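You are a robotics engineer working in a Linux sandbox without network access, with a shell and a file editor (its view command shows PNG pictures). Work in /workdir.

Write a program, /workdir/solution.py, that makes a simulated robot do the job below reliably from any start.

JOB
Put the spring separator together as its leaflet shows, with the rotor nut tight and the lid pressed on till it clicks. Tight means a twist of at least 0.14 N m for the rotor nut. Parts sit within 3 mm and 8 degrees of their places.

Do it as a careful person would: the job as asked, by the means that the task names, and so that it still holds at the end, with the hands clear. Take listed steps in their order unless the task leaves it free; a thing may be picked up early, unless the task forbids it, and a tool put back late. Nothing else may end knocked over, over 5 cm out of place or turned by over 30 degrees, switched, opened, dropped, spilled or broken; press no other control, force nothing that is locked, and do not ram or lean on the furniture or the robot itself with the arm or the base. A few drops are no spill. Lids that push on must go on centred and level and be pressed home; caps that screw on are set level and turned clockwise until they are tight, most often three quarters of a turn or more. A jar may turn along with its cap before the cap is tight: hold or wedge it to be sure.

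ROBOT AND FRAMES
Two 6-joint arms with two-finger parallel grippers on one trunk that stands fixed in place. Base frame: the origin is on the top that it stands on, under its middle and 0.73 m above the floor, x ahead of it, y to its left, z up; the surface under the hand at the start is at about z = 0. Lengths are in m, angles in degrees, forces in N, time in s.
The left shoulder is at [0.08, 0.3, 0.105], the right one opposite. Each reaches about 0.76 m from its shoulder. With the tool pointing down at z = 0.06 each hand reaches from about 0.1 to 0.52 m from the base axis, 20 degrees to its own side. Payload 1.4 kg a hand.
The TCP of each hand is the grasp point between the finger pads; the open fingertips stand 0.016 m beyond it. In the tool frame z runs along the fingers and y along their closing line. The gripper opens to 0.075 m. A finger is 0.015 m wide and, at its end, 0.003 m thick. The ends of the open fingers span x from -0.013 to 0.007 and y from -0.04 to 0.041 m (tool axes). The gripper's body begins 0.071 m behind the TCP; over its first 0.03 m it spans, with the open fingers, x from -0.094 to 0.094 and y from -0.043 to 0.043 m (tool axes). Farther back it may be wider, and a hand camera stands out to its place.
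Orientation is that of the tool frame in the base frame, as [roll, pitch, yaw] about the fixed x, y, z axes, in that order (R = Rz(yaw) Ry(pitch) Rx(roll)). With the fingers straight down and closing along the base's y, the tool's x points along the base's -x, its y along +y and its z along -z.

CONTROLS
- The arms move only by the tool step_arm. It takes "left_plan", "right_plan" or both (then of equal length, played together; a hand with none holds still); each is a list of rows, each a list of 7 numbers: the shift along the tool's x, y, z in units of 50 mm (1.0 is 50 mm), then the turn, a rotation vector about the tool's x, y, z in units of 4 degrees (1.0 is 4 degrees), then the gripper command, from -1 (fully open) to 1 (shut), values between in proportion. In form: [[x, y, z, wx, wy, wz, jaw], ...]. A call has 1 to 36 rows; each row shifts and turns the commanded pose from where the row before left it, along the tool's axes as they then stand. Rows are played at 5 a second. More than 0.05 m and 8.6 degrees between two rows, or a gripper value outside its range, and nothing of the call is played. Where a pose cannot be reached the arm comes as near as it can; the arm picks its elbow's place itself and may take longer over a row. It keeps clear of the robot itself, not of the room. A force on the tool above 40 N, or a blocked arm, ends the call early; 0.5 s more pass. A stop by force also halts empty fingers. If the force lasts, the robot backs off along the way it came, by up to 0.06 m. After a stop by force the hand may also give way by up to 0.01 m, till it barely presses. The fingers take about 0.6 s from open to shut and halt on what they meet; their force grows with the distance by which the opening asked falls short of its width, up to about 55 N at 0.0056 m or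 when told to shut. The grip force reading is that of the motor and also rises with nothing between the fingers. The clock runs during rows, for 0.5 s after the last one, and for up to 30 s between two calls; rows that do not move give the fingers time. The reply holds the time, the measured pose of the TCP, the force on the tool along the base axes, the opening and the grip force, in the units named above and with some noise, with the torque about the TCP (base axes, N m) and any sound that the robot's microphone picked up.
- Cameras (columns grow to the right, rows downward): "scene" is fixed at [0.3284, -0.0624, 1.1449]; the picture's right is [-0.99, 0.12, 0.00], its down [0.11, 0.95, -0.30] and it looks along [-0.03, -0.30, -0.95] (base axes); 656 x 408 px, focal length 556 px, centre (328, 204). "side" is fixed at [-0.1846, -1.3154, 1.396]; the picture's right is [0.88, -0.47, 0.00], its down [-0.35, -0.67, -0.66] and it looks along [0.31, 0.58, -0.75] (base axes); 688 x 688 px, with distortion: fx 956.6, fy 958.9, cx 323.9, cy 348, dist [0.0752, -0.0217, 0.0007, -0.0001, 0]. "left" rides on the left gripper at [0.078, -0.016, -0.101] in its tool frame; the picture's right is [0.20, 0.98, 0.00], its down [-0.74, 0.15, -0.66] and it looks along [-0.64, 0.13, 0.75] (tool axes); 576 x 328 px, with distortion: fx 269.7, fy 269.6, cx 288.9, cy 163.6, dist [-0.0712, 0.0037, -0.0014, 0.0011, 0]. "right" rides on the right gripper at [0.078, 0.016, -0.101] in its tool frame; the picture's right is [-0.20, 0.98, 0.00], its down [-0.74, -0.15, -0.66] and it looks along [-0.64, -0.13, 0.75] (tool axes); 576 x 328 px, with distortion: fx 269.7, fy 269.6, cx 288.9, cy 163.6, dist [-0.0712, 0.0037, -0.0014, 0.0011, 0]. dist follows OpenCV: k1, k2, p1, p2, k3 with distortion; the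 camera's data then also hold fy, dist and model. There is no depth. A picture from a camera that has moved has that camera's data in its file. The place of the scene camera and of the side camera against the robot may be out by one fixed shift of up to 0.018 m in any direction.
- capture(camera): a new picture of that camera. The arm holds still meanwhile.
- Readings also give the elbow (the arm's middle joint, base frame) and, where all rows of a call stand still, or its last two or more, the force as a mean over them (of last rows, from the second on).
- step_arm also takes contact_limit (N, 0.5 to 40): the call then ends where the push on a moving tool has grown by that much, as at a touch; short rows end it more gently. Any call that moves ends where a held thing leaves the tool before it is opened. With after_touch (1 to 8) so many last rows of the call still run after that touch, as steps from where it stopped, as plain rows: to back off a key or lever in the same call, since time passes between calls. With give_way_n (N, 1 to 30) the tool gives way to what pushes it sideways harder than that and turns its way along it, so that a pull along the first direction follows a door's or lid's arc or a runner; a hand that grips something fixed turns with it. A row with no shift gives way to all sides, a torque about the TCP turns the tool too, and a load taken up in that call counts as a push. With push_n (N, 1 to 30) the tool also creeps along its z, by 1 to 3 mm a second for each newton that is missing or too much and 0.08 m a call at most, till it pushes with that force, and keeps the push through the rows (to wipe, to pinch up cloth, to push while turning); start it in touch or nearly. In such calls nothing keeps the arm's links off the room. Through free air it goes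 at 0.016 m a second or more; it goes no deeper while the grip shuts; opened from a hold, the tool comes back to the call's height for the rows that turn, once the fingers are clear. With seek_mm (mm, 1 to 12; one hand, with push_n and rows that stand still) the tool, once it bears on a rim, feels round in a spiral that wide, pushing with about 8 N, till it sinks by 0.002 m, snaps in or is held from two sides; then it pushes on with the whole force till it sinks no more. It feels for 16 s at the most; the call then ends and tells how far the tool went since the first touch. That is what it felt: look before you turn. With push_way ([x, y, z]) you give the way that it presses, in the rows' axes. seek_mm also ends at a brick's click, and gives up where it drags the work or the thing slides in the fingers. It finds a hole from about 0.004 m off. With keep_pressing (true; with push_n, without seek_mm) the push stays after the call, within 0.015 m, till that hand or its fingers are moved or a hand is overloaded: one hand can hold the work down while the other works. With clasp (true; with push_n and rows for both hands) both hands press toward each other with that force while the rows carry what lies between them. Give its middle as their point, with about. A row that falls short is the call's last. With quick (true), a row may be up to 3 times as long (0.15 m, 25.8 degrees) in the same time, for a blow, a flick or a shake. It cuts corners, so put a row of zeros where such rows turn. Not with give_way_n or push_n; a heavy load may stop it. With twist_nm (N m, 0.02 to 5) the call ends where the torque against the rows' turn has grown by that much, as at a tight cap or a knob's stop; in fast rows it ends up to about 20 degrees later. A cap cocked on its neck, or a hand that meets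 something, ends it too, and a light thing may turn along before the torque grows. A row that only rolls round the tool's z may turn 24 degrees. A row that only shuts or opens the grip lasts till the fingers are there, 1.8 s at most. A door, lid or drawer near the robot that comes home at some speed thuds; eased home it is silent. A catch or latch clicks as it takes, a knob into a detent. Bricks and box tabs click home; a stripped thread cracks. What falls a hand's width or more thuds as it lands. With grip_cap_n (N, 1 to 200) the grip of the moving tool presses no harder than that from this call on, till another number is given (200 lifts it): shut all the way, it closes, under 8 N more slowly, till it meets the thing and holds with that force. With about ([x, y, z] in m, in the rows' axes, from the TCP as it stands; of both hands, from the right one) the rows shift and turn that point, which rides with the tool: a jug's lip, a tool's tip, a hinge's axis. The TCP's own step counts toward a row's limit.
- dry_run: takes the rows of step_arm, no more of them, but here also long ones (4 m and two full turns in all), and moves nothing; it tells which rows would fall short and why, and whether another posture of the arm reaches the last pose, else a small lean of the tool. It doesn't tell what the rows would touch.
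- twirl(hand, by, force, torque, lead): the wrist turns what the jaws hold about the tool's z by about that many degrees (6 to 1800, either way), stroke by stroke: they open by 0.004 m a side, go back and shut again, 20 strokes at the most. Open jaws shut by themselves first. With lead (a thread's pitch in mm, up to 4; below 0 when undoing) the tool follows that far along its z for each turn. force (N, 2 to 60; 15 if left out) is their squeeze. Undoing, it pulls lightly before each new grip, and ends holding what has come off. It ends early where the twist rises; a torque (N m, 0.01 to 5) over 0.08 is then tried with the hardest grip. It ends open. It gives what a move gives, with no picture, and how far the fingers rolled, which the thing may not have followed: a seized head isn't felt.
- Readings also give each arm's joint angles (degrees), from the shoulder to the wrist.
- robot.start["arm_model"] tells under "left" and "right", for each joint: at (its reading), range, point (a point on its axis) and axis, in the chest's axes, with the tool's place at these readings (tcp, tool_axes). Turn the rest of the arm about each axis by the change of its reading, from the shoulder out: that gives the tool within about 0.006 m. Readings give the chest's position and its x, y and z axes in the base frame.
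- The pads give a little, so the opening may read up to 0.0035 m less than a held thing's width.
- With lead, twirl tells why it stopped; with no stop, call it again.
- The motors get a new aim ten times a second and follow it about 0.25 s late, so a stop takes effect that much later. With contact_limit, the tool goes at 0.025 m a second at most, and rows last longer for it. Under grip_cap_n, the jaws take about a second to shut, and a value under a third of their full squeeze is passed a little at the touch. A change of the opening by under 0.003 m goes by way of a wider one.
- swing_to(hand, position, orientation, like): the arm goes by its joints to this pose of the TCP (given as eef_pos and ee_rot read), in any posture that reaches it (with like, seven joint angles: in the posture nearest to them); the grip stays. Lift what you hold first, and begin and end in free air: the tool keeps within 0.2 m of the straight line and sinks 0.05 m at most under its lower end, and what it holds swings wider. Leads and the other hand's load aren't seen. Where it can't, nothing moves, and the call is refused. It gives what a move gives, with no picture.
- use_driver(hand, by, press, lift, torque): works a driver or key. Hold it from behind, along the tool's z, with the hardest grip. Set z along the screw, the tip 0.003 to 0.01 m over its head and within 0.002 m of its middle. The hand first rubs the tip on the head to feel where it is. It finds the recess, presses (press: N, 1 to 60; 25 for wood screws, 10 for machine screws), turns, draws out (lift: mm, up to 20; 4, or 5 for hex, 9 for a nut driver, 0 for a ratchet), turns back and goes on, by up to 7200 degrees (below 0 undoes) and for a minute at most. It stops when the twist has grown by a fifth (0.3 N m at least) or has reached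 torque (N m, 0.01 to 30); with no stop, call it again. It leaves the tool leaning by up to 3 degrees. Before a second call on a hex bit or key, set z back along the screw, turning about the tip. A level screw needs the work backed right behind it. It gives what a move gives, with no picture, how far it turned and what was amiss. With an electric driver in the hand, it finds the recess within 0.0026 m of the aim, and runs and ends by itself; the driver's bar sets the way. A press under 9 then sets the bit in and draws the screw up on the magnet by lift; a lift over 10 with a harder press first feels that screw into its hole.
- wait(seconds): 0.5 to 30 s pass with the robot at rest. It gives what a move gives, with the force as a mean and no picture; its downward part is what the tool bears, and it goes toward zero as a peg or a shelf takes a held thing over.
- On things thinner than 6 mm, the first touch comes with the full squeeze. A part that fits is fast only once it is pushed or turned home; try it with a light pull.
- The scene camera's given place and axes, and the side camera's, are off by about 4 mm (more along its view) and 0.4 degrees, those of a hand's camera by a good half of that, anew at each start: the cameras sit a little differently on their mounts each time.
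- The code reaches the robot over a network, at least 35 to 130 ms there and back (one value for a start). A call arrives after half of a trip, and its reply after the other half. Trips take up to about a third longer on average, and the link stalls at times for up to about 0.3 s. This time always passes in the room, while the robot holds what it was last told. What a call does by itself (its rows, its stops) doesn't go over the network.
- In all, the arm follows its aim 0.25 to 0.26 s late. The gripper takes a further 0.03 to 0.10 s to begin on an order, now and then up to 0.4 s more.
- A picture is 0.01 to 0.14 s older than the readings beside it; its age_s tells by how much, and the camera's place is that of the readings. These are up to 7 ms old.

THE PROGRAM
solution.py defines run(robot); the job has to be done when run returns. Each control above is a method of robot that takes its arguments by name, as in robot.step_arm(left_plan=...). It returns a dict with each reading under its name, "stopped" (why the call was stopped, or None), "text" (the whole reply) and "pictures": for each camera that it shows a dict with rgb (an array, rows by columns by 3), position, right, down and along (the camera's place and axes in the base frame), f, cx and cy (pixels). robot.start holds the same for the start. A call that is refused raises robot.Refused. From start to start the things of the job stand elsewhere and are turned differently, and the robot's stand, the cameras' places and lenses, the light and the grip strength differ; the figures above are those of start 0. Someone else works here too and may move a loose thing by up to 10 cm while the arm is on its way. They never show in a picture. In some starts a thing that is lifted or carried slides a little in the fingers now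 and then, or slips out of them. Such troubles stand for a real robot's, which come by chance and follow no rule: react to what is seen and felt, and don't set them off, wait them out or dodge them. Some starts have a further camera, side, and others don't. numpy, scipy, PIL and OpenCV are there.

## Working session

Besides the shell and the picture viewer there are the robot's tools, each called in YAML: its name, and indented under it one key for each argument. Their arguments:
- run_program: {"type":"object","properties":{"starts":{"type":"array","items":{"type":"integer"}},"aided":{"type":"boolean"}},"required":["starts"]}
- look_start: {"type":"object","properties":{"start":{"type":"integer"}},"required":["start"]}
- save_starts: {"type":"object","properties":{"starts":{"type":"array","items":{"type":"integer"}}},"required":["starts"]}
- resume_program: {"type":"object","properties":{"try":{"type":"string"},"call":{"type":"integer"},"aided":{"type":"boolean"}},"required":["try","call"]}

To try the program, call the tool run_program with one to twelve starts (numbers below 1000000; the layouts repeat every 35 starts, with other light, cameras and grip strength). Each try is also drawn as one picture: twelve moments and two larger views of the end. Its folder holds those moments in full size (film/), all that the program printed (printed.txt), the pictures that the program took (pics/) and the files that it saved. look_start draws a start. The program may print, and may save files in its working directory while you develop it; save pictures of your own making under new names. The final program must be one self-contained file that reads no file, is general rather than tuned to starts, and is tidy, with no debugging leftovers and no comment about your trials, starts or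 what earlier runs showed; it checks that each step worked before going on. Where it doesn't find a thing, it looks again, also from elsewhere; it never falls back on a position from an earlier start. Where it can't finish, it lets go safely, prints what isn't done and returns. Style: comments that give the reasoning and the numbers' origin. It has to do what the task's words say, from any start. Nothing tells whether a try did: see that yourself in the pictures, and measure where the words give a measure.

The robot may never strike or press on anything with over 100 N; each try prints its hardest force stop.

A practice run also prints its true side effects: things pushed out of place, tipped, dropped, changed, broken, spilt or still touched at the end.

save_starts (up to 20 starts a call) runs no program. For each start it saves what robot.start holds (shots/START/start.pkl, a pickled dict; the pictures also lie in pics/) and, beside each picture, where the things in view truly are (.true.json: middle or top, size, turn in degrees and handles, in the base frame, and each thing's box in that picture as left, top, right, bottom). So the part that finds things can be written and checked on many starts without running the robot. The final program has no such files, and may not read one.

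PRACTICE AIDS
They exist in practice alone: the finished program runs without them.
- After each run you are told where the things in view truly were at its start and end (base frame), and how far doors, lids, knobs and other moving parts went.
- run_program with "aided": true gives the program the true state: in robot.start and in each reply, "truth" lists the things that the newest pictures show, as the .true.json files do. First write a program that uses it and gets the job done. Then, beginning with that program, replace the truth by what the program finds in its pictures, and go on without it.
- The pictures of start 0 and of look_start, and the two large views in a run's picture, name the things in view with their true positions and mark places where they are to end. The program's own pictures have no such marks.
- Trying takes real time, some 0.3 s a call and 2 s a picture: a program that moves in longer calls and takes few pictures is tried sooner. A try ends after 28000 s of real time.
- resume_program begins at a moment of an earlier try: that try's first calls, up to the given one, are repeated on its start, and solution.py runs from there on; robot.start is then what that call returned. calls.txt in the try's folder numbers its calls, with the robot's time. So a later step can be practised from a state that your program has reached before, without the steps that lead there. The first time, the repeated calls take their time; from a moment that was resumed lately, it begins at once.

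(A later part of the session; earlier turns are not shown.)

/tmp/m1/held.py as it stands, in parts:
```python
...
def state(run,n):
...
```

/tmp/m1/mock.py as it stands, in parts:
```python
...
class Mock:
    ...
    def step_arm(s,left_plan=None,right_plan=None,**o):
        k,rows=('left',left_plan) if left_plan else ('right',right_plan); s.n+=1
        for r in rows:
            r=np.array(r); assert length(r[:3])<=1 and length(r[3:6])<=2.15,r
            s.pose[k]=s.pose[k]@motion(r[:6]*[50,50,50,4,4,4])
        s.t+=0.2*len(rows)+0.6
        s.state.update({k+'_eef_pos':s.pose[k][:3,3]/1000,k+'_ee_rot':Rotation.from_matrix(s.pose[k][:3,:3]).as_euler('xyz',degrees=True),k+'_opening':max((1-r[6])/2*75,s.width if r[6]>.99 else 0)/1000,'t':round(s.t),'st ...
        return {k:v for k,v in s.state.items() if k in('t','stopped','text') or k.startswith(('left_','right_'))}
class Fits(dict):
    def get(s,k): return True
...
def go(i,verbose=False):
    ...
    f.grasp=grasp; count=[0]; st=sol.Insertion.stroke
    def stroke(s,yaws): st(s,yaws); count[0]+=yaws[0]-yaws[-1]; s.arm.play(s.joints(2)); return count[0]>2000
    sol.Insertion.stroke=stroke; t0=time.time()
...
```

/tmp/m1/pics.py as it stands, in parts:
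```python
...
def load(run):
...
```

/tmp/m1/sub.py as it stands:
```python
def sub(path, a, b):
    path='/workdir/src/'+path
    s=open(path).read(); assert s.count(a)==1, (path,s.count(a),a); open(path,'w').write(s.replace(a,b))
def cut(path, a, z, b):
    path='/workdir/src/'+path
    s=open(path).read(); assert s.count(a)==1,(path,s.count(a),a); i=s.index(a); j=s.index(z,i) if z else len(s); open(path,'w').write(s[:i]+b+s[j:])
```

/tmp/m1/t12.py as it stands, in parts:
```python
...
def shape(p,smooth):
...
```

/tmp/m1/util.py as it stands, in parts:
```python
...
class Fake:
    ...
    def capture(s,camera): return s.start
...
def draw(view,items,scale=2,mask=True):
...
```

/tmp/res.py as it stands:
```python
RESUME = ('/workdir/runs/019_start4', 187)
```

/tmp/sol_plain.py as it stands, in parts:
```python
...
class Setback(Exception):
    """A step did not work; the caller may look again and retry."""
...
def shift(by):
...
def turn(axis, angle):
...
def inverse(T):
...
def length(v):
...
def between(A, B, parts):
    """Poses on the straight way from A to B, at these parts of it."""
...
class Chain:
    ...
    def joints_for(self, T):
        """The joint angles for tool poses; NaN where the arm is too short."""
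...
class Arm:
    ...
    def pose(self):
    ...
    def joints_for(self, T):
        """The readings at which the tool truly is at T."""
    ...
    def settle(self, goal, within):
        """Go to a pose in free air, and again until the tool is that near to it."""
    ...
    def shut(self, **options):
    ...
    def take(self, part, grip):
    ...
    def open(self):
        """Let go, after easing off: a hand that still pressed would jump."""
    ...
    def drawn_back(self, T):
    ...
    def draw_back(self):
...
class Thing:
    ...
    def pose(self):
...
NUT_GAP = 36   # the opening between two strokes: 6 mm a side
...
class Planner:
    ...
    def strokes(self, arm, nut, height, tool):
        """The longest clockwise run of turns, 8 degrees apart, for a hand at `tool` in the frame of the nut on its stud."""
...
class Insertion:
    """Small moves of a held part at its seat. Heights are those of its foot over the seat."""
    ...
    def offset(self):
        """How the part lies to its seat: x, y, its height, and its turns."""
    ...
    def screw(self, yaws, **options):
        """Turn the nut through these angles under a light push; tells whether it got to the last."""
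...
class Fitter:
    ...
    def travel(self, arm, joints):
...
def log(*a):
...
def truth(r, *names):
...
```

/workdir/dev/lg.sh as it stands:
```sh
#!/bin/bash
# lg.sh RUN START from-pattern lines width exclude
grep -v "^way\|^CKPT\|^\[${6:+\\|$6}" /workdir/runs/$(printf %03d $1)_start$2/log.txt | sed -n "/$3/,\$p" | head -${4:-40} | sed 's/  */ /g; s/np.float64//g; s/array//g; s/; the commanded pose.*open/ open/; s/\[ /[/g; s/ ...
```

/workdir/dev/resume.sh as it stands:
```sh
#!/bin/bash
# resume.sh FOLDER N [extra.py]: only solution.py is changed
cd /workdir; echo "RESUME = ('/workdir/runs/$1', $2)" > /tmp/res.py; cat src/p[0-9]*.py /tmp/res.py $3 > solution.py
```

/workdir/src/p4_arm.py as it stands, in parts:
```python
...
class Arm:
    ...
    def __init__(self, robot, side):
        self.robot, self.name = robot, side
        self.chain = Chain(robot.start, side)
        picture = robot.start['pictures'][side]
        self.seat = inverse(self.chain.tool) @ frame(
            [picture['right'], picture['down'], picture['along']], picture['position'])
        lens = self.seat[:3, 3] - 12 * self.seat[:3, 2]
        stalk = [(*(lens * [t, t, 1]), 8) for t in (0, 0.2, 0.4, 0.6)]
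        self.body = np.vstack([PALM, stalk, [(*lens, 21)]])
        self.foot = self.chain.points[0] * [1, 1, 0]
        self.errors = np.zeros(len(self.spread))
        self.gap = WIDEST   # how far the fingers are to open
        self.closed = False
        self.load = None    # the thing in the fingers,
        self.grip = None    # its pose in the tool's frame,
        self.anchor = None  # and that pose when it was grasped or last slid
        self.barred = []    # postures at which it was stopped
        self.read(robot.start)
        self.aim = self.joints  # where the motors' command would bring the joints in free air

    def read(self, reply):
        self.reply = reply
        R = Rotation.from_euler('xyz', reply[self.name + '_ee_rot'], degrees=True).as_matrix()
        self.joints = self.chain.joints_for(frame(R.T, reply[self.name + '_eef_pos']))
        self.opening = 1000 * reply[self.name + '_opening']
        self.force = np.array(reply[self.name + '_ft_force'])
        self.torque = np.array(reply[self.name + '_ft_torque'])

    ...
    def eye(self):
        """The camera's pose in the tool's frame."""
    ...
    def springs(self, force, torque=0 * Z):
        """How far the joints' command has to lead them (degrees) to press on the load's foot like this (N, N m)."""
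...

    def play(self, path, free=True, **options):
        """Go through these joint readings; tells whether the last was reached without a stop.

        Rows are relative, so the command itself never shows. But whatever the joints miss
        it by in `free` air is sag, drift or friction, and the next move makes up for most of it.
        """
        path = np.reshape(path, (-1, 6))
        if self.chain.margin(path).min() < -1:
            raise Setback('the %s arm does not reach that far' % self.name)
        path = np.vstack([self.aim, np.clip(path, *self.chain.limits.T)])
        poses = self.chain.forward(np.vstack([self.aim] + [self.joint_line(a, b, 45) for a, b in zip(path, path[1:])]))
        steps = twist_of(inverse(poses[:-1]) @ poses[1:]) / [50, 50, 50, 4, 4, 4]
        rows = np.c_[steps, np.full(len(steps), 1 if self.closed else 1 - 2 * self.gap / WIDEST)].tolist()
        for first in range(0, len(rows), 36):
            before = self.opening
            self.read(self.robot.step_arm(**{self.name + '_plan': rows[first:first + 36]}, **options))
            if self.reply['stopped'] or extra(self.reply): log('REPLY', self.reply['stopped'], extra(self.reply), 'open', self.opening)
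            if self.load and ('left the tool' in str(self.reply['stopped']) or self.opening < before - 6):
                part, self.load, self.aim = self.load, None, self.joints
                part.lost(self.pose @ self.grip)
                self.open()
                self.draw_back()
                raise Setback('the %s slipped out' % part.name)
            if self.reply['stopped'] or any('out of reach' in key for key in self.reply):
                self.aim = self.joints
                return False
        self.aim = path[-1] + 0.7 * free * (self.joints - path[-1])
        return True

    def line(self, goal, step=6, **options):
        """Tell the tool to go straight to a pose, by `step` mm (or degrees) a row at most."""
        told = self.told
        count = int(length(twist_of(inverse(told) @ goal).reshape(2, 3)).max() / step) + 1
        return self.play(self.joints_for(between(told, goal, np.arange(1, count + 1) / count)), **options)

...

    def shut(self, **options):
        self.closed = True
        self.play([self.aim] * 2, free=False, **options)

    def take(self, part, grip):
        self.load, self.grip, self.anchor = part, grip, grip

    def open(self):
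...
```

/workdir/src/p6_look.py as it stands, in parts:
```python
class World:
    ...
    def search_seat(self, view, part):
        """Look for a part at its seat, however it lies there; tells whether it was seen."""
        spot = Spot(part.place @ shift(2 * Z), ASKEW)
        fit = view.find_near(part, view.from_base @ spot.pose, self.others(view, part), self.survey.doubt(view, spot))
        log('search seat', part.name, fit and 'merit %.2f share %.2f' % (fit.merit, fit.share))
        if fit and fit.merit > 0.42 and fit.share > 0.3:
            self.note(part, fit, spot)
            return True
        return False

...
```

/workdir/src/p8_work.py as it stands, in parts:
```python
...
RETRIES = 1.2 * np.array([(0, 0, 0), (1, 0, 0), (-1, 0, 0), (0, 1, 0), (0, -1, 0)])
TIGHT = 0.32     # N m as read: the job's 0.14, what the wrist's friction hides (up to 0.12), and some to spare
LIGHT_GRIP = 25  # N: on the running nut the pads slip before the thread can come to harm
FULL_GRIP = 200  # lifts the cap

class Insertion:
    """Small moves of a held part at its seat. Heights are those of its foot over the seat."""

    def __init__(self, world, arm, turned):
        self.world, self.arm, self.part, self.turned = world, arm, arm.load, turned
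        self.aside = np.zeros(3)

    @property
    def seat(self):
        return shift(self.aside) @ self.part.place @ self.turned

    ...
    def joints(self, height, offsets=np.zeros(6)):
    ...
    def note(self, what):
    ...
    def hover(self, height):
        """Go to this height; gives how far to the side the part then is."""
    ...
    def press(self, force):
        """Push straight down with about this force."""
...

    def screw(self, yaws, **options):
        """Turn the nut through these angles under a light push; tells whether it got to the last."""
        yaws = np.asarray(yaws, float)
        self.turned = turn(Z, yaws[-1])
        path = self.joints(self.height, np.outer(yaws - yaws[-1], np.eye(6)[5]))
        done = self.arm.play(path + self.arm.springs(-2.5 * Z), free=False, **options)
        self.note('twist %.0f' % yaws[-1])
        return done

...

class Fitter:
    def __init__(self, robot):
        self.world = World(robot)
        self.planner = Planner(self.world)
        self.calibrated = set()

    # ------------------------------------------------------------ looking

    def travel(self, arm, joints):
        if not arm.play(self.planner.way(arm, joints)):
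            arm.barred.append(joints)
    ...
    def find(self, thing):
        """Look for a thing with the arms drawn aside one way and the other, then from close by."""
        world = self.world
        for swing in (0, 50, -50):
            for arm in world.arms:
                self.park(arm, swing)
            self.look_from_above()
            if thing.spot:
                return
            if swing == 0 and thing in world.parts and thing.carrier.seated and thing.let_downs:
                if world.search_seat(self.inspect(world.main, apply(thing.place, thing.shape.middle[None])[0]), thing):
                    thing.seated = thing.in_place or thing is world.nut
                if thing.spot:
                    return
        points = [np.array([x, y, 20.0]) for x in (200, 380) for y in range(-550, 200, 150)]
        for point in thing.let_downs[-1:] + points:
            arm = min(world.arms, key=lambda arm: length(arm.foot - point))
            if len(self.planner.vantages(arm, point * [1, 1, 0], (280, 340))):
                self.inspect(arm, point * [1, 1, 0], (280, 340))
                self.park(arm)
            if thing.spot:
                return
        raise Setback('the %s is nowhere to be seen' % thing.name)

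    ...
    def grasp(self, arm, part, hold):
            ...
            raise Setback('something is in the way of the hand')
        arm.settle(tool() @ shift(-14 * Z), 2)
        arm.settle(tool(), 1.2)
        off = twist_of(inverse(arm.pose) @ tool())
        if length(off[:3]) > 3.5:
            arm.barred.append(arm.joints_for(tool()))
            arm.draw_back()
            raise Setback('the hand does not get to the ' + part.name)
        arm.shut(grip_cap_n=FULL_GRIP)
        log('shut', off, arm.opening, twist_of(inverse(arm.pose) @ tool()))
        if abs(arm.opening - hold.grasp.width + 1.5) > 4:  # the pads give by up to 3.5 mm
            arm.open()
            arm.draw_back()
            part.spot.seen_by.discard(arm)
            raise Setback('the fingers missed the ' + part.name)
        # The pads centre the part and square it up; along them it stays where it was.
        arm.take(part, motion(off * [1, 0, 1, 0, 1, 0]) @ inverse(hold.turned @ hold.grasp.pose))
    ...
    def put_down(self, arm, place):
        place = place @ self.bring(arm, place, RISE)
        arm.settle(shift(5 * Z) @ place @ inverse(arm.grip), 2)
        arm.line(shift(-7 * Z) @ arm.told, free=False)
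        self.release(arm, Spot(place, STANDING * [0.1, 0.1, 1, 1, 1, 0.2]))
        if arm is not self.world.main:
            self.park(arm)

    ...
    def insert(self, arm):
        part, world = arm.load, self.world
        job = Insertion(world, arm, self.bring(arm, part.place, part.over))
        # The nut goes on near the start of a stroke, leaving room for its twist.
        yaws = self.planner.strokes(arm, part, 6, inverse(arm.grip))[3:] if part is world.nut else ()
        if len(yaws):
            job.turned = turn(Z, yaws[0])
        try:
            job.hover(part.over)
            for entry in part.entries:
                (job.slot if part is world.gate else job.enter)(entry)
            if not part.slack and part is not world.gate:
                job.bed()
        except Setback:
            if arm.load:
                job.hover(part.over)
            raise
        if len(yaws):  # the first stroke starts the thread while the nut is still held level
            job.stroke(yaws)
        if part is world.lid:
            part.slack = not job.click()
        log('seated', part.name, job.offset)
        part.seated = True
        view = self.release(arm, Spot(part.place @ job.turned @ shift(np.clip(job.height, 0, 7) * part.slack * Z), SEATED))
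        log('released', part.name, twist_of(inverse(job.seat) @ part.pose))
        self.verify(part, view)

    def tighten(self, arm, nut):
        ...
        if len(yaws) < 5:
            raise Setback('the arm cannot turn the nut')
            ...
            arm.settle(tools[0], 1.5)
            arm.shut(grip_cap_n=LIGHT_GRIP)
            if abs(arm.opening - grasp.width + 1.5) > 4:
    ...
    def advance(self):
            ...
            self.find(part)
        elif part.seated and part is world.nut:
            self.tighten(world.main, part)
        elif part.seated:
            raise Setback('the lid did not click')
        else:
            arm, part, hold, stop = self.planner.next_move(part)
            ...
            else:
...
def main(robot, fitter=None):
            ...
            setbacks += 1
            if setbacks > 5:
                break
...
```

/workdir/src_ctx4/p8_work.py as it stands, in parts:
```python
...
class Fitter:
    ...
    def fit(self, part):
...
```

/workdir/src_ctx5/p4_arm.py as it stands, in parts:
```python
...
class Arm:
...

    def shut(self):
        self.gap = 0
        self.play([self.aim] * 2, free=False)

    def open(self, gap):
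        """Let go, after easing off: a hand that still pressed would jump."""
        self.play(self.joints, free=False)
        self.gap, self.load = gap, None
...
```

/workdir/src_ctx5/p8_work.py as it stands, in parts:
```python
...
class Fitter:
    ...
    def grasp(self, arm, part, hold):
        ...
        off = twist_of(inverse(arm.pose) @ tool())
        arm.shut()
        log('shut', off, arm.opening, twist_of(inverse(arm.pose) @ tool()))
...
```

```bash
cd /workdir; for s in 12 2; do dev/lg.sh 20 $s "^tighten " 400 150 "^look\|hover\|track" | grep -B7 "^tightened" | cut -c1-100; done
cat > dev/exp5.py <<'EOF'
def main(robot, f):
    w = f.world; arm, nut = w.main, w.nut; arm.closed = False
    grasp = [g for g in nut.grasps if g.cost == 0 and g.pose[2, 2] < -0.999][0]
    yaws = f.planner.strokes(arm, nut, 2, grasp.pose)
    tools = nut.place @ shift(2 * Z) @ turn(Z, yaws) @ grasp.pose
    arm.gap = NUT_GAP
    f.travel(arm, arm.joints_for(arm.drawn_back(tools[0])))
    Insertion.note = lambda *a: None
    for cap, k, deep in ((15, 0, 0), (25, 0, 0), (200, 0, 0), (200, 12, 0), (200, 0, 2), (25, 12, 2)):
        arm.settle(shift(-deep * Z) @ tools[k], 1.0); arm.shut(grip_cap_n=cap); arm.take(nut, inverse(grasp.pose) @ shift(deep * Z))
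        job = Insertion(w, arm, turn(Z, yaws[k])); out = []
        for y in yaws[k] - np.array([1, 2, 3, 4, 5, 6, 7.5, 9, 11, 14, 18, 24, 32]):
            job.screw([y] * 3); out.append('%.2f/%.1f/%.1f' % (arm.torque[2], job.offset[5], length(job.offset[:2])))
        log('CAP', cap, k, deep, arm.reply['right_gripper_force'], truth(robot.capture(camera='right'), 'rotor nut')[0][2], ' '.join(out))
        arm.open()
    arm.draw_back()
EOF
dev/resume.sh 019_start4 187 dev/exp5.py
```

```text
search side rotor nut [] None
search right rotor nut [0.21 0.18] [488. 427. -0.]
search seat rotor nut merit 0.47 share 1.00
tighten 256 24 -1.0
 twist 40 [1.37 -0.43 -4.45 -0.03 -0.37 1.3] F [2.9 0.7 5.6] M [-0.12 0. 0.19] lag [-0.02 -0.44 0.23
 twist 40 [1.6 -0.5 -4.66 0.17 -0.57 1.2] F [3.5 0.8 4.5] M [-0.17 0.23 0.2] lag [0.04 -0.68 -0.38 -
 twist 39 [1.53 -0.41 -4.66 0.18 -0.57 2.3] F [3.4 0.6 4.2] M [-0.16 0.18 0.37] lag [0.05 -0.49 -0.6
tightened [-0.79 -0.62 0.01 -0. -0.45 0.03]
 twist 40 [0.52 -0.77 2.46 -0.36 -0.03 1.37] F [4.8 3.2 4.8] M [0.04 -0.07 0.14] lag [-0.04 -0.35 -0
 twist 40 [1.04 -0.7 2.26 -0.23 -0.48 1.04] F [4.8 1.8 3.9] M [0.05 -0.05 0.1] lag [0.09 -0.52 -0.58
 twist 40 [0.8 -0.93 0.03 0.17 -0.56 1.09] F [3. 1.1 2.8] M [0.08 -0.01 0.17] lag [0.13 -1.05 0.54 -
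 twist 40 [1.95 -1.06 -0.16 0.18 -0.55 0.9] F [0.2 -0.4 1.1] M [0.06 -0.12 0.07] lag [-0.05 -1.04 0.
 twist 39 [1.66 -0.92 -0.16 0.18 -0.53 2.] F [1.4 0.7 1.7] M [0.09 -0.13 0.27] lag [0. -0.98 0.1 -0.
 twist 37 [2.09 -0.96 -0.15 0.19 -0.47 2.4] F [1.5 0.5 2.4] M [-0.03 -0.04 0.31] lag [-0.09 -0.98 0.
 twist 36 [1.72 -0.9 -0.16 0.32 -0.63 2.1] F [3.2 0.8 2.8] M [-0.03 0.01 0.35] lag [0.04 -1.13 0.3 -
tightened [-0.6 -0.29 -0.03 -0.71 0.54 -0.01]
```

resume_program:
  try: "019_start4"
  call: 187
  aided: true

```text
start 4: the program ran to its end; ended at 591 s after 117 calls; force stops 0; side effects: none; picture: runs/022_start4/film.png
truly, at the start (base frame, m): catch cup middle [0.48, -0.317, 0.028], turned -151.0 degrees; orange rotor middle [0.174, -0.018, 0.013], turned 113.0 degrees; separator drum middle [0.344, 0.093, 0.031], turned 57.0 degrees; chute gate middle [0.151, -0.218, 0.006], turned -51.0 degrees; feed hopper middle [0.365, -0.32, 0.023], turned -103.0 degrees; rotor nut middle [0.18, -0.111, 0.007], turned -153.0 degrees; drum lid middle [0.251, -0.357, 0.014], turned -93.0 degrees; thumb nut middle [0.383, 0.283, 0.007], turned 90.0 degrees; thumb nut middle [0.373, 0.353, 0.007], turned 90.0 degrees; press bridge middle [0.463, 0.318, 0.006], turned -86.0 degrees; palm knob middle [0.283, 0.328, 0.015], turned 90.0 degrees; gate rest middle [0.238, -0.152, 0.007], turned 0.0 degrees; brass die middle [0.243, 0.473, 0.008], turned -84.0 degrees; spring separator leaflet middle [0.632, -0.122, 0.133], turned -90.0 degrees; hand press leaflet middle [0.632, 0.488, 0.133], turned -90.0 degrees; press ram middle [0.448, 0.673, 0.045], turned -95.0 degrees
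truly, at the end (base frame, m): catch cup middle [0.348, -0.181, 0.034], turned 29.0 degrees; orange rotor middle [0.348, -0.082, 0.086], turned -1.0 degrees; separator drum middle [0.344, 0.093, 0.031], turned 57.0 degrees; chute gate middle [0.151, -0.218, 0.006], turned -51.0 degrees; feed hopper middle [0.365, -0.32, 0.023], turned -103.0 degrees; rotor nut middle [0.348, -0.082, 0.106], turned -179.0 degrees; drum lid middle [0.251, -0.357, 0.014], turned -93.0 degrees; gate rest middle [0.238, -0.152, 0.007], turned 0.0 degrees; spring separator leaflet middle [0.632, -0.122, 0.133], turned -90.0 degrees; palm knob middle [0.283, 0.328, 0.015], turned 90.0 degrees; thumb nut middle [0.383, 0.283, 0.007], turned 90.0 degrees; thumb nut middle [0.373, 0.353, 0.007], turned 90.0 degrees; brass die middle [0.243, 0.473, 0.008], turned -84.0 degrees; press bridge middle [0.463, 0.318, 0.006], turned -86.0 degrees
calls 304 real 209 cpu 3
```

```bash
cd /workdir; dev/lg.sh 22 4 "." 12 300
```

```text
CAP 15 0 0 10.7 -179.0 0.10/0.7/0.7 0.09/0.9/0.5 0.12/0.8/0.6 0.15/1.0/0.6 0.15/0.8/0.6 0.11/1.0/0.7 0.09/0.8/0.8 0.11/0.7/1.1 0.07/0.7/1.0 0.09/0.8/1.1 0.02/0.5/1.5 0.10/0.9/1.7 0.16/1.2/2.5
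CAP 25 0 0 24.0 -179.0 0.09/0.7/0.2 0.17/1.1/0.6 0.18/1.5/0.7 0.16/1.3/0.9 0.20/1.4/1.0 0.22/1.3/0.9 0.17/1.0/1.2 0.14/1.2/1.0 0.15/0.8/0.7 0.05/0.9/0.5 0.08/0.3/1.5 0.16/1.1/1.7 0.24/1.5/2.0
CAP 200 0 0 52.2 -179.0 0.10/0.7/0.9 0.26/1.6/0.9 0.41/2.5/1.2 0.42/3.0/0.8 0.63/3.7/0.9 0.61/4.1/0.8 0.57/3.9/0.8 0.55/3.5/1.0 0.55/3.6/0.9 0.45/2.8/0.8 0.36/2.5/1.2 0.31/2.0/1.9 0.63/4.3/2.5
CAP 200 12 0 51.8 -179.0 0.09/0.8/1.0 0.24/1.7/1.1 0.37/2.6/1.2 0.43/3.4/1.2 0.47/3.6/1.0 0.45/3.6/1.0 0.46/3.4/1.2 0.42/3.4/1.2 0.43/3.1/1.4 0.37/2.6/2.1 0.31/2.5/2.6 0.57/4.1/3.3 0.57/4.1/2.8
CAP 200 0 2 52.2 -179.0 0.14/0.9/0.6 0.34/1.9/1.2 0.47/2.7/1.2 0.53/3.4/1.1 0.58/3.8/1.2 0.68/4.2/1.3 0.62/3.9/1.1 0.61/3.6/1.2 0.53/3.1/0.7 0.50/2.9/0.5 0.35/2.2/0.4 0.22/1.8/1.3 0.66/4.4/2.5
CAP 25 12 2 24.7 -179.0 0.07/0.7/1.1 0.14/1.0/1.3 0.15/1.3/1.4 0.12/1.0/1.5 0.14/0.9/1.5 0.17/1.1/1.6 0.13/0.7/1.6 0.09/0.6/1.9 0.09/0.6/2.2 0.09/0.5/2.7 0.20/1.4/3.1 0.25/1.4/3.2 0.13/1.2/2.5
```

```bash
cd /workdir; grep -n "search seat\|SETBACK" runs/020_start2/log.txt | head -20;  dev/lg.sh 20 2 "ERRAND right drum" 40 170 "hover"; tail -12 /tmp/mock.txt | cut -c1-150
```

```text
185:SETBACK the rotor nut slipped out
200:search seat rotor nut merit 0.42 share 1.00
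278:SETBACK the rotor nut is nowhere to be seen
293:search seat rotor nut merit 0.40 share 1.00
372:SETBACK the rotor nut is nowhere to be seen
387:search seat rotor nut merit 0.41 share 1.00
464:SETBACK the rotor nut is nowhere to be seen
480:search seat rotor nut merit 0.46 share 1.00
487:SETBACK the rotor nut slipped out
502:search seat rotor nut merit 0.46 share 1.00
549:SETBACK the drum wants a second look
ERRAND right drum [184. -252.29 0.] w 24 gap 40 down 0.87 t 900.1
look right drum 0.52
shut [-0.69 -0.88 -0.11 -0.11 -0.02 0.02] 23.599999999999998 [0.14 -0.66 -0.5 0.28 -0.05 0.19]
look right 
 load drum merit 0.41 share 0.66 chi 2.2 off anchor [0.54 0.33 -0.08 0.21 0.21 0.18] open 23.6
look right gate 0.56 lid 0.67
 load drum merit 0.50 share 0.67 chi 2.4 off anchor [0.62 0.2 -0.06 0.23 0.26 0.27] open 23.6
look right drum 0.51 gate 0.54 lid 0.66
ERRAND right drum seat w 24 gap 40 down 0.92 t 934.9
 track drum share 0.67 merit 0.25 chi 264.9
look right lid 0.69
SETBACK the drum wants a second look
not done: ['chute gate', 'lid', 'hopper']
29 calls 135 t 284.0 cpu 104 | catcup rotsea rotnut drusea | ['tighten 232 -8 -1.0']
not done: []
30 calls 207 t 401.0 cpu 36 | hop[14> catcup rotsea rotnut drusea chugat> chugat lidsea hopsea | ['tighten 248 8 -1.0']
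not done: []
31 calls 185 t 352.0 cpu 13 | catcup rotsea rotnut drusea chugat lidsea hopsea | ['tighten 256 16 -1.0']
not done: []
32 calls 197 t 376.0 cpu 30 | catcup rotsea rotnut drusea chugat> chugat lidsea hopsea | ['tighten 248 16 -0.9914448613738104']
not done: []
33 calls 185 t 350.0 cpu 9 | catcup rotsea rotnut drusea chugat lidsea hopsea | ['tighten 232 -8 -1.0']
not done: []
34 calls 197 t 392.0 cpu 15 | catcup rotsea rotnut dru[11> drusea chugat lidsea hopsea | ['tighten 256 16 -1.0']
```

```bash
cd /workdir; dev/lg.sh 20 4 "ERRAND right drum" 70 140 "hover\|^look\|track"
```

```text
ERRAND right drum [108. -80. 0.] w 24 gap 40 down 0.92 t 376.9
shut [-0.54 -0.27 -0.24 0. -0.2 0.01] 23.5 [0.47 -0.35 -0.45 0.01 -0. 0.01]
 load drum merit 0.49 share 0.50 chi 8.4 off anchor [1.21 -0.15 0.32 0.03 0.8 -0.35] open 23.5
REPLY stopped in row 8 (right hand): the held thing left the tool open 0.0
SETBACK the drum slipped out
search scene drum [0.77] [350. 107. 0.]
errand drum 33
ERRAND right drum [108. -80. 0.] w 24 gap 40 down 0.87 t 402.5
errand drum 33
ERRAND right drum [108. -80. 0.] w 24 gap 40 down 0.87 t 415.2
shut [0.72 0.51 -0.31 -0.16 0.28 -0.23] 23.5 [1.15 0.38 -0.34 -0.21 0.37 -0.14]
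 load drum merit 0.46 share 0.67 chi 0.6 off anchor [0.31 -0.1 -0.09 -0.1 0.02 -0.11] open 23.5
 load drum merit 0.49 share 0.57 chi 8.8 off anchor [0.64 -0.2 0.47 -0.08 -3.67 -0.11] open 23.5
ERRAND right drum seat w 24 gap 40 down 0.97 t 440.9
shut [0.59 0.29 -0.28 0.06 -0.09 0.01] 23.5 [0.36 -0.5 -0.24 0.21 0. 0.2]
 load drum merit 0.56 share 0.44 chi 1.0 off anchor [0.16 -0.14 0.13 0.51 0.91 -0.49] open 23.5
 load drum merit 0.42 share 0.45 chi 8.1 off anchor [0.08 -0.05 0.59 0.18 -3.7 -0.49] open 23.5
 load drum merit 0.44 share 0.45 chi 8.0 off anchor [0.1 -0.05 0.6 0.16 -3.66 -0.48] open 23.5
 load drum merit 0.46 share 0.44 chi 7.9 off anchor [0.11 -0.24 0.57 -0.2 -3.65 -0.32] open 23.5
 down [-1.42 1.07 6.71 0.3 0.19 -0.08] F [-0.5 -0.1 -0.9] M [-0.04 0. 0.04] lag [0.15 -0.17 -0.41 0.17 -0.12 0.26] open 23.5
 rubbed [-1.43 1.17 4.88 0.01 0.09 -0.09] F [-0.3 0.1 -1.9] M [-0.04 -0.01 -0.02] lag [0.18 0.17 -0.44 0.14 -0.07 0.28] open 23.5
 press 2.5 [-1.62 1.7 1.5 0.39 0.09 0.08] F [0.8 1. 1.6] M [0.13 -0.02 -0.01] lag [0.22 -0.47 -0.43 -0.78 -2.28 0.09] open 23.5
seated drum [-1.62 1.7 1.5 0.39 0.09 0.08]
released drum [-1.08 1.29 0.52 0.36 0.83 0.53]
ERRAND right chute gate seat w 21.6 gap 37.6 down 0.86 t 481.1
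shut [0.1 -0.05 -0.22 0.01 -0.14 0.03] 20.9 [-0.02 -0.11 -0.18 -0.09 -0.14 0.03]
 load chute gate merit 0.55 share 0.49 chi 2.0 off anchor [0.19 -0.28 0.13 0.36 -0.29 -0.06] open 20.9
 load chute gate merit 0.63 share 0.48 chi 1.5 off anchor [0.02 -0.28 0.06 0.35 0.23 -0.12] open 20.9
 load chute gate merit 0.57 share 0.49 chi 1.8 off anchor [0.03 -0.32 0.06 0.39 0.37 -0.18] open 20.9
 load chute gate merit 0.57 share 0.49 chi 1.8 off anchor [0.05 -0.38 0.06 0.33 0.5 -0.06] open 20.9
 slot 1.0 [-0.82 2.25 18.49 -0. -0.27 -0.12] F [-1. 2.1 0.2] M [0. 0.03 0.01] lag [-0.02 -0.32 0.24 0.15 -0.12 0.] open 20.9
 drum [0.15 -0.21 -0.37 -0.21 -0.21 -0.01]
 load chute gate merit 0.67 share 0.49 chi 2.7 off anchor [-0.17 -0.37 0.06 0.36 -0.53 -0.1] open 20.9
 slot 2.5 [0.46 0.65 18.37 -0.14 -1.4 -0.03] F [-1.7 0.4 -1.7] M [-0.02 0.01 0.02] lag [-0.04 -0.15 0.01 0.28 -0.15 -0.12] open 20.9
 drum [0.1 -0.28 -0.5 -0.15 -0.31 -0.04]
 load chute gate merit 0.66 share 0.37 chi 2.4 off anchor [-0.04 -0.39 0.09 0.31 -0.51 -0.02] open 20.9
 slot 4.0 [0.82 -0.1 16.08 0.48 -0.4 0.16] F [1.9 -0.6 1.] M [0.07 0. 0.01] lag [-0.07 -0.01 -0.11 0.37 -0.25 -0.11] open 20.9
 drum [0.08 -0.31 -0.53 -0.07 -0.35 -0.07]
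 load chute gate merit 0.65 share 0.33 chi 2.4 off anchor [-0. -0.35 0.09 0.35 -0.53 -0.22] open 20.9
 slot 5.5 [0.66 0.9 13.18 0.18 -0.45 0.23] F [1.8 -1.2 0.8] M [0.06 0.04 -0.01] lag [-0.03 -0.09 0.02 0.27 -0.2 -0.06] open 20.9
 drum [0.06 -0.32 -0.5 -0. -0.37 -0.12]
seated chute gate [1. 0.06 3.49 -0.36 0.13 0.09]
released chute gate [-0.28 0.79 -0.71 0.2 -0.22 -2.19]
ERRAND right lid seat w 32 gap 48 down 0.92 t 519.7
shut [0.16 0.66 -0.8 0.19 -0.04 -0.15] 31.3 [0.33 -1.01 -0.67 0.01 -0.03 -0.34]
 load lid merit 0.66 share 0.73 chi 3.7 off anchor [-0.63 -0.32 0.09 0.32 -0.23 -0.2] open 31.3
 load lid merit 0.68 share 0.74 chi 3.2 off anchor [-0.63 -0.28 -0.01 0.3 -0.21 -0.19] open 31.3
 load lid merit 0.67 share 0.73 chi 3.2 off anchor [-0.65 -0.28 -0.04 0.29 -0.26 -0.19] open 31.3
 down [0.36 0.17 3.05 -0.04 -0.02 0.04] F [1. 1. 0.7] M [-0.04 0.02 -0.01] lag [-0.01 0.11 -0.21 0.12 0.01 -0.07] open 31.3
 press 5.0 [-0.25 -0.67 0.59 -0.38 0.18 -0.06] F [0. 0.6 3.3] M [0.03 -0.03 0.01] lag [0.03 -1.04 -0.89 -0.47 -0.07 0.04] open 31.3
 press 8.0 [-0.08 -0.6 -0.21 -0.33 0.26 -0.12] F [1. 0.9 9.1] M [0.03 -0.09 0.04] lag [-0.04 -1.69 -2.04 -0.3 -0.26 0.08] open 31.3
 press 11.0 [-0.49 -0.05 -0.57 -0.17 -0.05 0.01] F [0.9 1.1 13.4] M [0.01 0.05 0.03] lag [0.15 -2.73 -2.4 -0.9 -0.25 0.08] open 31.3
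REPLY None {'heard': 'snap'} open 31.3
 press 14.0 [-0.68 -0.56 -1.78 -0.25 -0. -0.09] F [-2.9 -2.7 12.1] M [0.2 -0.17 0.02] lag [0.13 -3.52 -2.87 -1.27 -0.28 0.15] open 31.3
 press 17.0 [-0.56 -0.64 -2.14 0.01 -0.15 -0.09] F [-0.9 -1.4 17.7] M [0.1 -0.04 0.01] lag [0.08 -4.55 -3.34 -1.72 -0.45 0.12] open 31.3
 press 20.0 [-0.27 -0.84 -2.72 0.09 -0.2 -0.09] F [-2.3 -1.5 19.] M [0.02 -0.01 -0.02] lag [0.01 -5.4 -3.84 -2.2 -0.62 0.06] open 31.3
 press 24.0 [-0.73 -1.66 -6.94 -0.55 0.27 -0.16] F [-1.9 -1. 22.3] M [0.17 -0.17 -0.07] lag [0.02 -5.83 -4.73 -2.34 -0.71 0.11] open 31.3
 press 28.0 [-1.08 -1.52 -8.97 -0.16 -0.05 -0.19] F [-4. -2.4 27.5] M [0.2 -0.21 0.] lag [0.08 -7.32 -5.36 -2.75 -0.79 0.21] open 31.3
seated lid [-1.08 -1.52 -8.97 -0.16 -0.05 -0.19]
released lid [0.1 -0.04 0.15 0.03 0.15 0.01]
SETBACK the lid did not click
SETBACK the lid did not click
SETBACK the lid did not click
SETBACK the lid did not click
SETBACK the lid did not click
```

```bash
cd /workdir/dev; grep -B3 -A1 "track drum share 0.67" ../runs/020_start2/log.txt | cut -c1-100; cat > ov.py <<'EOF'
# ov.py RUN n [n...]: overlay of the models as they were before the look
from held import *
ims=[]
for n in map(int,sys.argv[2:]):
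    w,rig,v=state(sys.argv[1],n)
    items=[(t.shape,v.from_base@t.pose) for t in w.things if t not in w.leaflets]+[(a.load.shape,v.from_base@a.pose@a.grip) for a in w.arms if a.load]
    ims.append(draw(v,items,scale=2 if len(sys.argv)<5 else 1,mask=False))
    print(n,[(k[-5:],(1000*np.array(t['centre'])).round().tolist(),t['yaw'],t['tilt']) for k,t in v.truth.items() if k.split()[-1] in('cup','rotor','drum','gate','lid','hopper') or k=='rotor nut'])
H=max(i.shape[0] for i in ims);W=max(i.shape[1] for i in ims); ims=[cv2.copyMakeBorder(i,0,H-i.shape[0],0,W-i.shape[1],0) for i in ims]
if len(ims)>2:
    ims+=[0*ims[0]]*(len(ims)%2); ims=[np.hstack(ims[i:i+2]) for i in range(0,len(ims),2)]
cv2.imwrite('/tmp/a.png',np.vstack(ims))
EOF
sed -n 6,40p util.py
```

```text
ERRAND right drum seat w 24 gap 40 down 0.92 t 934.9
way right 0.6 (4, np.float64(0.0), np.float64(32.0))
[475]
    track drum share 0.67 merit 0.25 chi 264.9
look right lid 0.69
class Fake:
    def __init__(s,i): s.start=pickle.load(open(f'/workdir/shots/{i}/start.pkl','rb'))
    def capture(s,camera): return s.start
NAMES={'catch cup':'catch cup','rotor':'orange rotor','rotor nut':'rotor nut','drum':'separator drum','chute gate':'chute gate','lid':'drum lid','hopper':'feed hopper','gate rest':'gate rest'}
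def true_place(T,name):
    if name=='base':
        r=T['gate rest']['centre']; return shift([1000*r[0]+110,1000*r[1]+70,0])@turn(Z,-90)
    t=T[NAMES[name]]; c=1000*np.array(t['centre']); R=turn(Z,t['yaw'])
    if name=='chute gate': return shift(c)@R@turn(Y,t['tilt'])@shift([0,0,-18.5])
    return shift(c*[1,1,0])@R@shift([-32*(name=='drum'),0,0])
def true_leaflets(T):
    return [shift(1000*np.array(t['centre'])*[1,1,0])@turn(Z,t['yaw']+90)@shift([-96.5,0,0]) for k,t in T.items() if 'leaflet' in k]
def draw(view,items,scale=2,mask=True):
    im=view.rgb[...,::-1].astype(np.uint8).copy()
    if mask: m=view.robot_depth<FAR; im[m]=im[m]//2+np.uint8([60,0,60])
    im=cv2.resize(im,None,fx=scale,fy=scale,interpolation=cv2.INTER_CUBIC)
    for k,(sh,P) in enumerate(items):
        _,uv,_,_=view.outline(sh,P,[o for j,o in enumerate(items) if j!=k])
        for u in uv: cv2.circle(im,tuple(np.round(((u+0.5)*scale-0.5)*16).astype(int)),12,(0,255,0),-1,cv2.LINE_AA,4)
    return im
```

```bash
cd /workdir/dev; export OMP_NUM_THREADS=1; grep -A3 "^ERRAND right drum \[" ../runs/020_start2/log.txt >/dev/null; sed -n '/^ERRAND right drum \[/,$p' ../runs/020_start2/log.txt | grep "^\["|tr '\n' ' '; python3 ov.py 20s2 473 475
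```

```text
[457] [465] [467] [473] [475] 473 [('h cup', [348.0, -181.0, 34.0], -127.0, 0), ('rotor', [348.0, -82.0, 86.0], -179.0, 0), (' drum', [198.0, -272.0, 31.0], -60.0, 0), (' gate', [437.0, -270.0, 6.0], -15.0, 90), ('opper', [115.0, -133.0, 23.0], 135.0, 0), ('r nut', [348.0, -82.0, 106.0], 108.0, 0), ('m lid', [338.0, -307.0, 14.0], -65.0, 0)]
475 [('h cup', [348.0, -181.0, 34.0], -127.0, 0), ('rotor', [348.0, -82.0, 86.0], -179.0, 0), (' drum', [198.0, -272.0, 31.0], -60.0, 0), (' gate', [437.0, -270.0, 6.0], -15.0, 90), ('opper', [115.0, -133.0, 23.0], 135.0, 0), ('r nut', [348.0, -82.0, 106.0], 108.0, 0), ('m lid', [338.0, -307.0, 14.0], -65.0, 0)]
```

View /tmp/a.png

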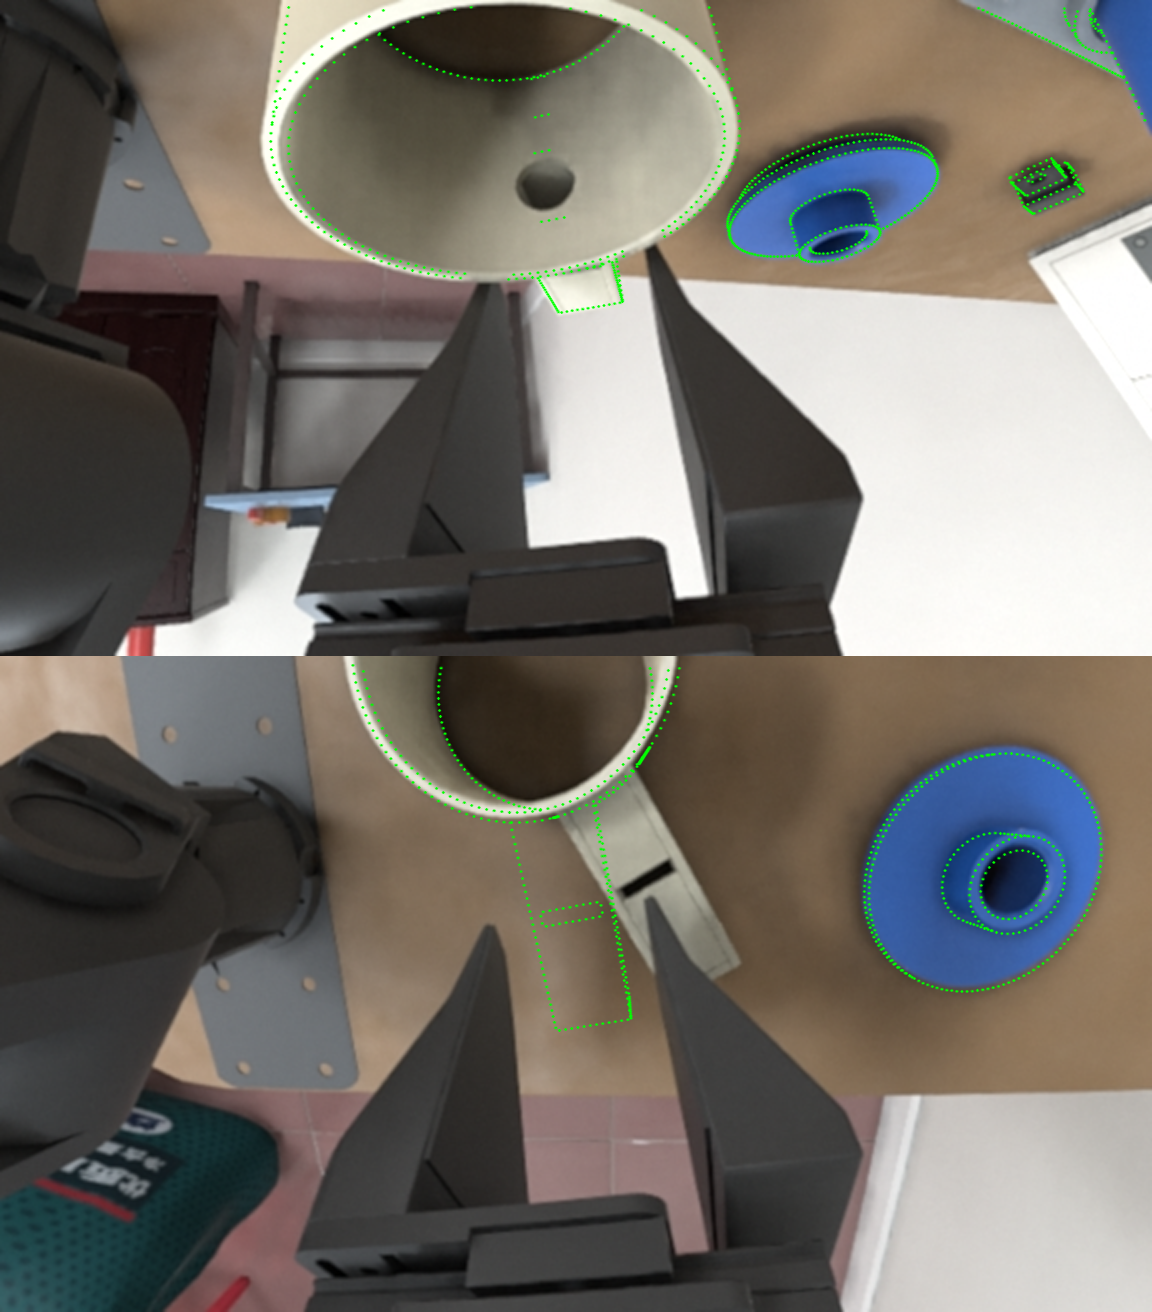

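```bash
cd /workdir; python3 - <<'EOF'
import sys; sys.path.insert(0,'/workdir/dev')
from sub import *
cut('p8_work.py', "TIGHT = 0.32", "\n\nclass Insertion:", """TIGHT = 0.32  # N m as read: the job's 0.14, the wrist's own friction (up to 0.12), and some to spare
""")
cut('p8_work.py', "    def screw(self, yaws, **options):", "\n\nclass Fitter:", '''    def stroke(self, first, last):
        """Turn the nut clockwise between these angles, under a light push; tells whether it came tight.

        On a tight nut the pads slip at about 0.5 N m, and soon roll off it. The robot's own stop on twist
        can't tell that from the joints' friction, so the twist is read after every short turn.
        """
        arm, yaw, step = self.arm, first, 24
        while yaw - step >= last:
            yaw -= step
            self.turned = turn(Z, yaw)
            path = self.joints(self.height, np.outer([2, 1, 0], np.eye(6)[5] * step / 3))
            arm.play(path + arm.springs(-2.5 * Z), free=False)
            self.note('twist %.0f' % yaw)
            if arm.torque[2] > TIGHT and step < 24:
                return True
            step = 3 if arm.torque[2] > 0.19 else 24  # a rise is tested by slow turns
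        return False

    def click(self):
        """Press the lid ever harder until it clicks, at 11 to 14 N; tells whether it did."""
        for force in (5, 9, 12, 15, 18, 22, 27):
            self.press(force)
            if 'snap' in self.arm.heard or 'click' in self.arm.heard:
                return True
        return False
''')
sub('p8_work.py', "arm.shut(grip_cap_n=FULL_GRIP)", "arm.shut()")
sub('p8_work.py', "arm.shut(grip_cap_n=LIGHT_GRIP)", "arm.shut()")
sub('p8_work.py', "            job.stroke(yaws)\n        if part is world.lid:\n            part.slack = not job.click()\n",
"""            job.stroke(yaws[0], yaws[-1])
        if part is world.lid:
            if not job.click():
                job.hover(part.over)
                raise Setback('the lid does not click')
            part.slack = False
""")
sub('p8_work.py', ".stroke(yaws)\n            arm.open()", ".stroke(yaws[0], yaws[-1])\n            arm.open()")
sub('p8_work.py', """        elif part.seated:
            raise Setback('the lid did not click')
""", "")
sub('p8_work.py', "elif part.seated and part is world.nut:", "elif part.seated:")
sub('p8_work.py', "STANDING * [0.1, 0.1, 1, 1, 1, 0.2]", "STANDING * [0.07, 0.07, 1, 1, 1, 0.05]")
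sub('p8_work.py', "                    thing.seated = thing.in_place or thing is world.nut", "                    thing.seated = thing is world.nut or thing.in_place and not thing.slack")
sub('p4_arm.py', """    def shut(self, **options):
        self.closed = True
        self.play([self.aim] * 2, free=False, **options)

    def take(self, part, grip):
        self.load, self.grip, self.anchor = part, grip, grip
""", """    def shut(self):
        self.closed = True
        self.play([self.aim] * 2, free=False)

    def take(self, part, grip):
        self.load, self.grip, self.anchor, self.heard = part, grip, grip, ''
""")
sub('p4_arm.py', """        self.barred = []    # postures at which it was stopped
""", """        self.heard = ''     # the sounds since it was grasped
        self.barred = []    # postures that it could not get to
""")
sub('p4_arm.py', """        self.reply = reply
""", """        self.reply = reply
        self.heard += str(reply.get('heard', ''))
""")
sub('p4_arm.py', "def play(self, path, free=True, **options):", "def play(self, path, free=True):")
sub('p4_arm.py', "rows[first:first + 36]}, **options))", "rows[first:first + 36]}))")
sub('p4_arm.py', "def line(self, goal, step=6, **options):", "def line(self, goal, free=True):")
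sub('p4_arm.py', "by `step` mm (or degrees) a row at most", "by 6 mm (or degrees) a row at most")
sub('p4_arm.py', ".max() / step) + 1\n        return self.play(self.joints_for(between(told, goal, np.arange(1, count + 1) / count)), **options)", ".max() / 6) + 1\n        return self.play(self.joints_for(between(told, goal, np.arange(1, count + 1) / count)), free)")
sub('p6_look.py', "fit.merit > 0.42 and fit.share > 0.3", "fit.merit > 0.38 and fit.share > 0.3")
sub('p8_work.py', "if setbacks > 5:", "if setbacks > 7:")
EOF
cd dev; python3 - <<'EOF'
s=open('mock.py').read()
s=s.replace("def stroke(s,yaws): st(s,yaws); count[0]+=yaws[0]-yaws[-1]","def stroke(s,a,b): st(s,a,b); count[0]+=a-b").replace("'text':'click'","'heard':'click'").replace("'stopped','text'","'stopped','heard'")
open('mock.py','w').write(s)
EOF
cd ..; dev/build.sh; cd dev; export OMP_NUM_THREADS=1 OPENBLAS_NUM_THREADS=1; timeout 100 python3 mock.py 12; cat t14.py
```

```text
not done: []
12 calls 264 t 412.0 cpu 12 | catcup rotsea rotnut drusea chugat lidsea hopsea | ['tighten 256 16 -1.0']
from mock import *
way=Planner.way
def spy(s,arm,goal):
    try: return way(s,arm,goal)
    except Setback:
        print('start',arm.aim,'goal',goal,'gap',arm.gap, 'load',arm.load and arm.load.name)
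        print('ends',s.clearance(arm,np.array([arm.aim,goal])), arm.tool(np.array([arm.aim,goal]))[:,:3,3])
        path=arm.joint_line(arm.aim-[0,8,0,0,0,0],goal,30)
        for t,pl in s.scene().items(): print(t.name,s.clearance(arm,path,{t:pl}).round())
        raise SystemExit
Planner.way=spy
go(int(sys.argv[1]))
```

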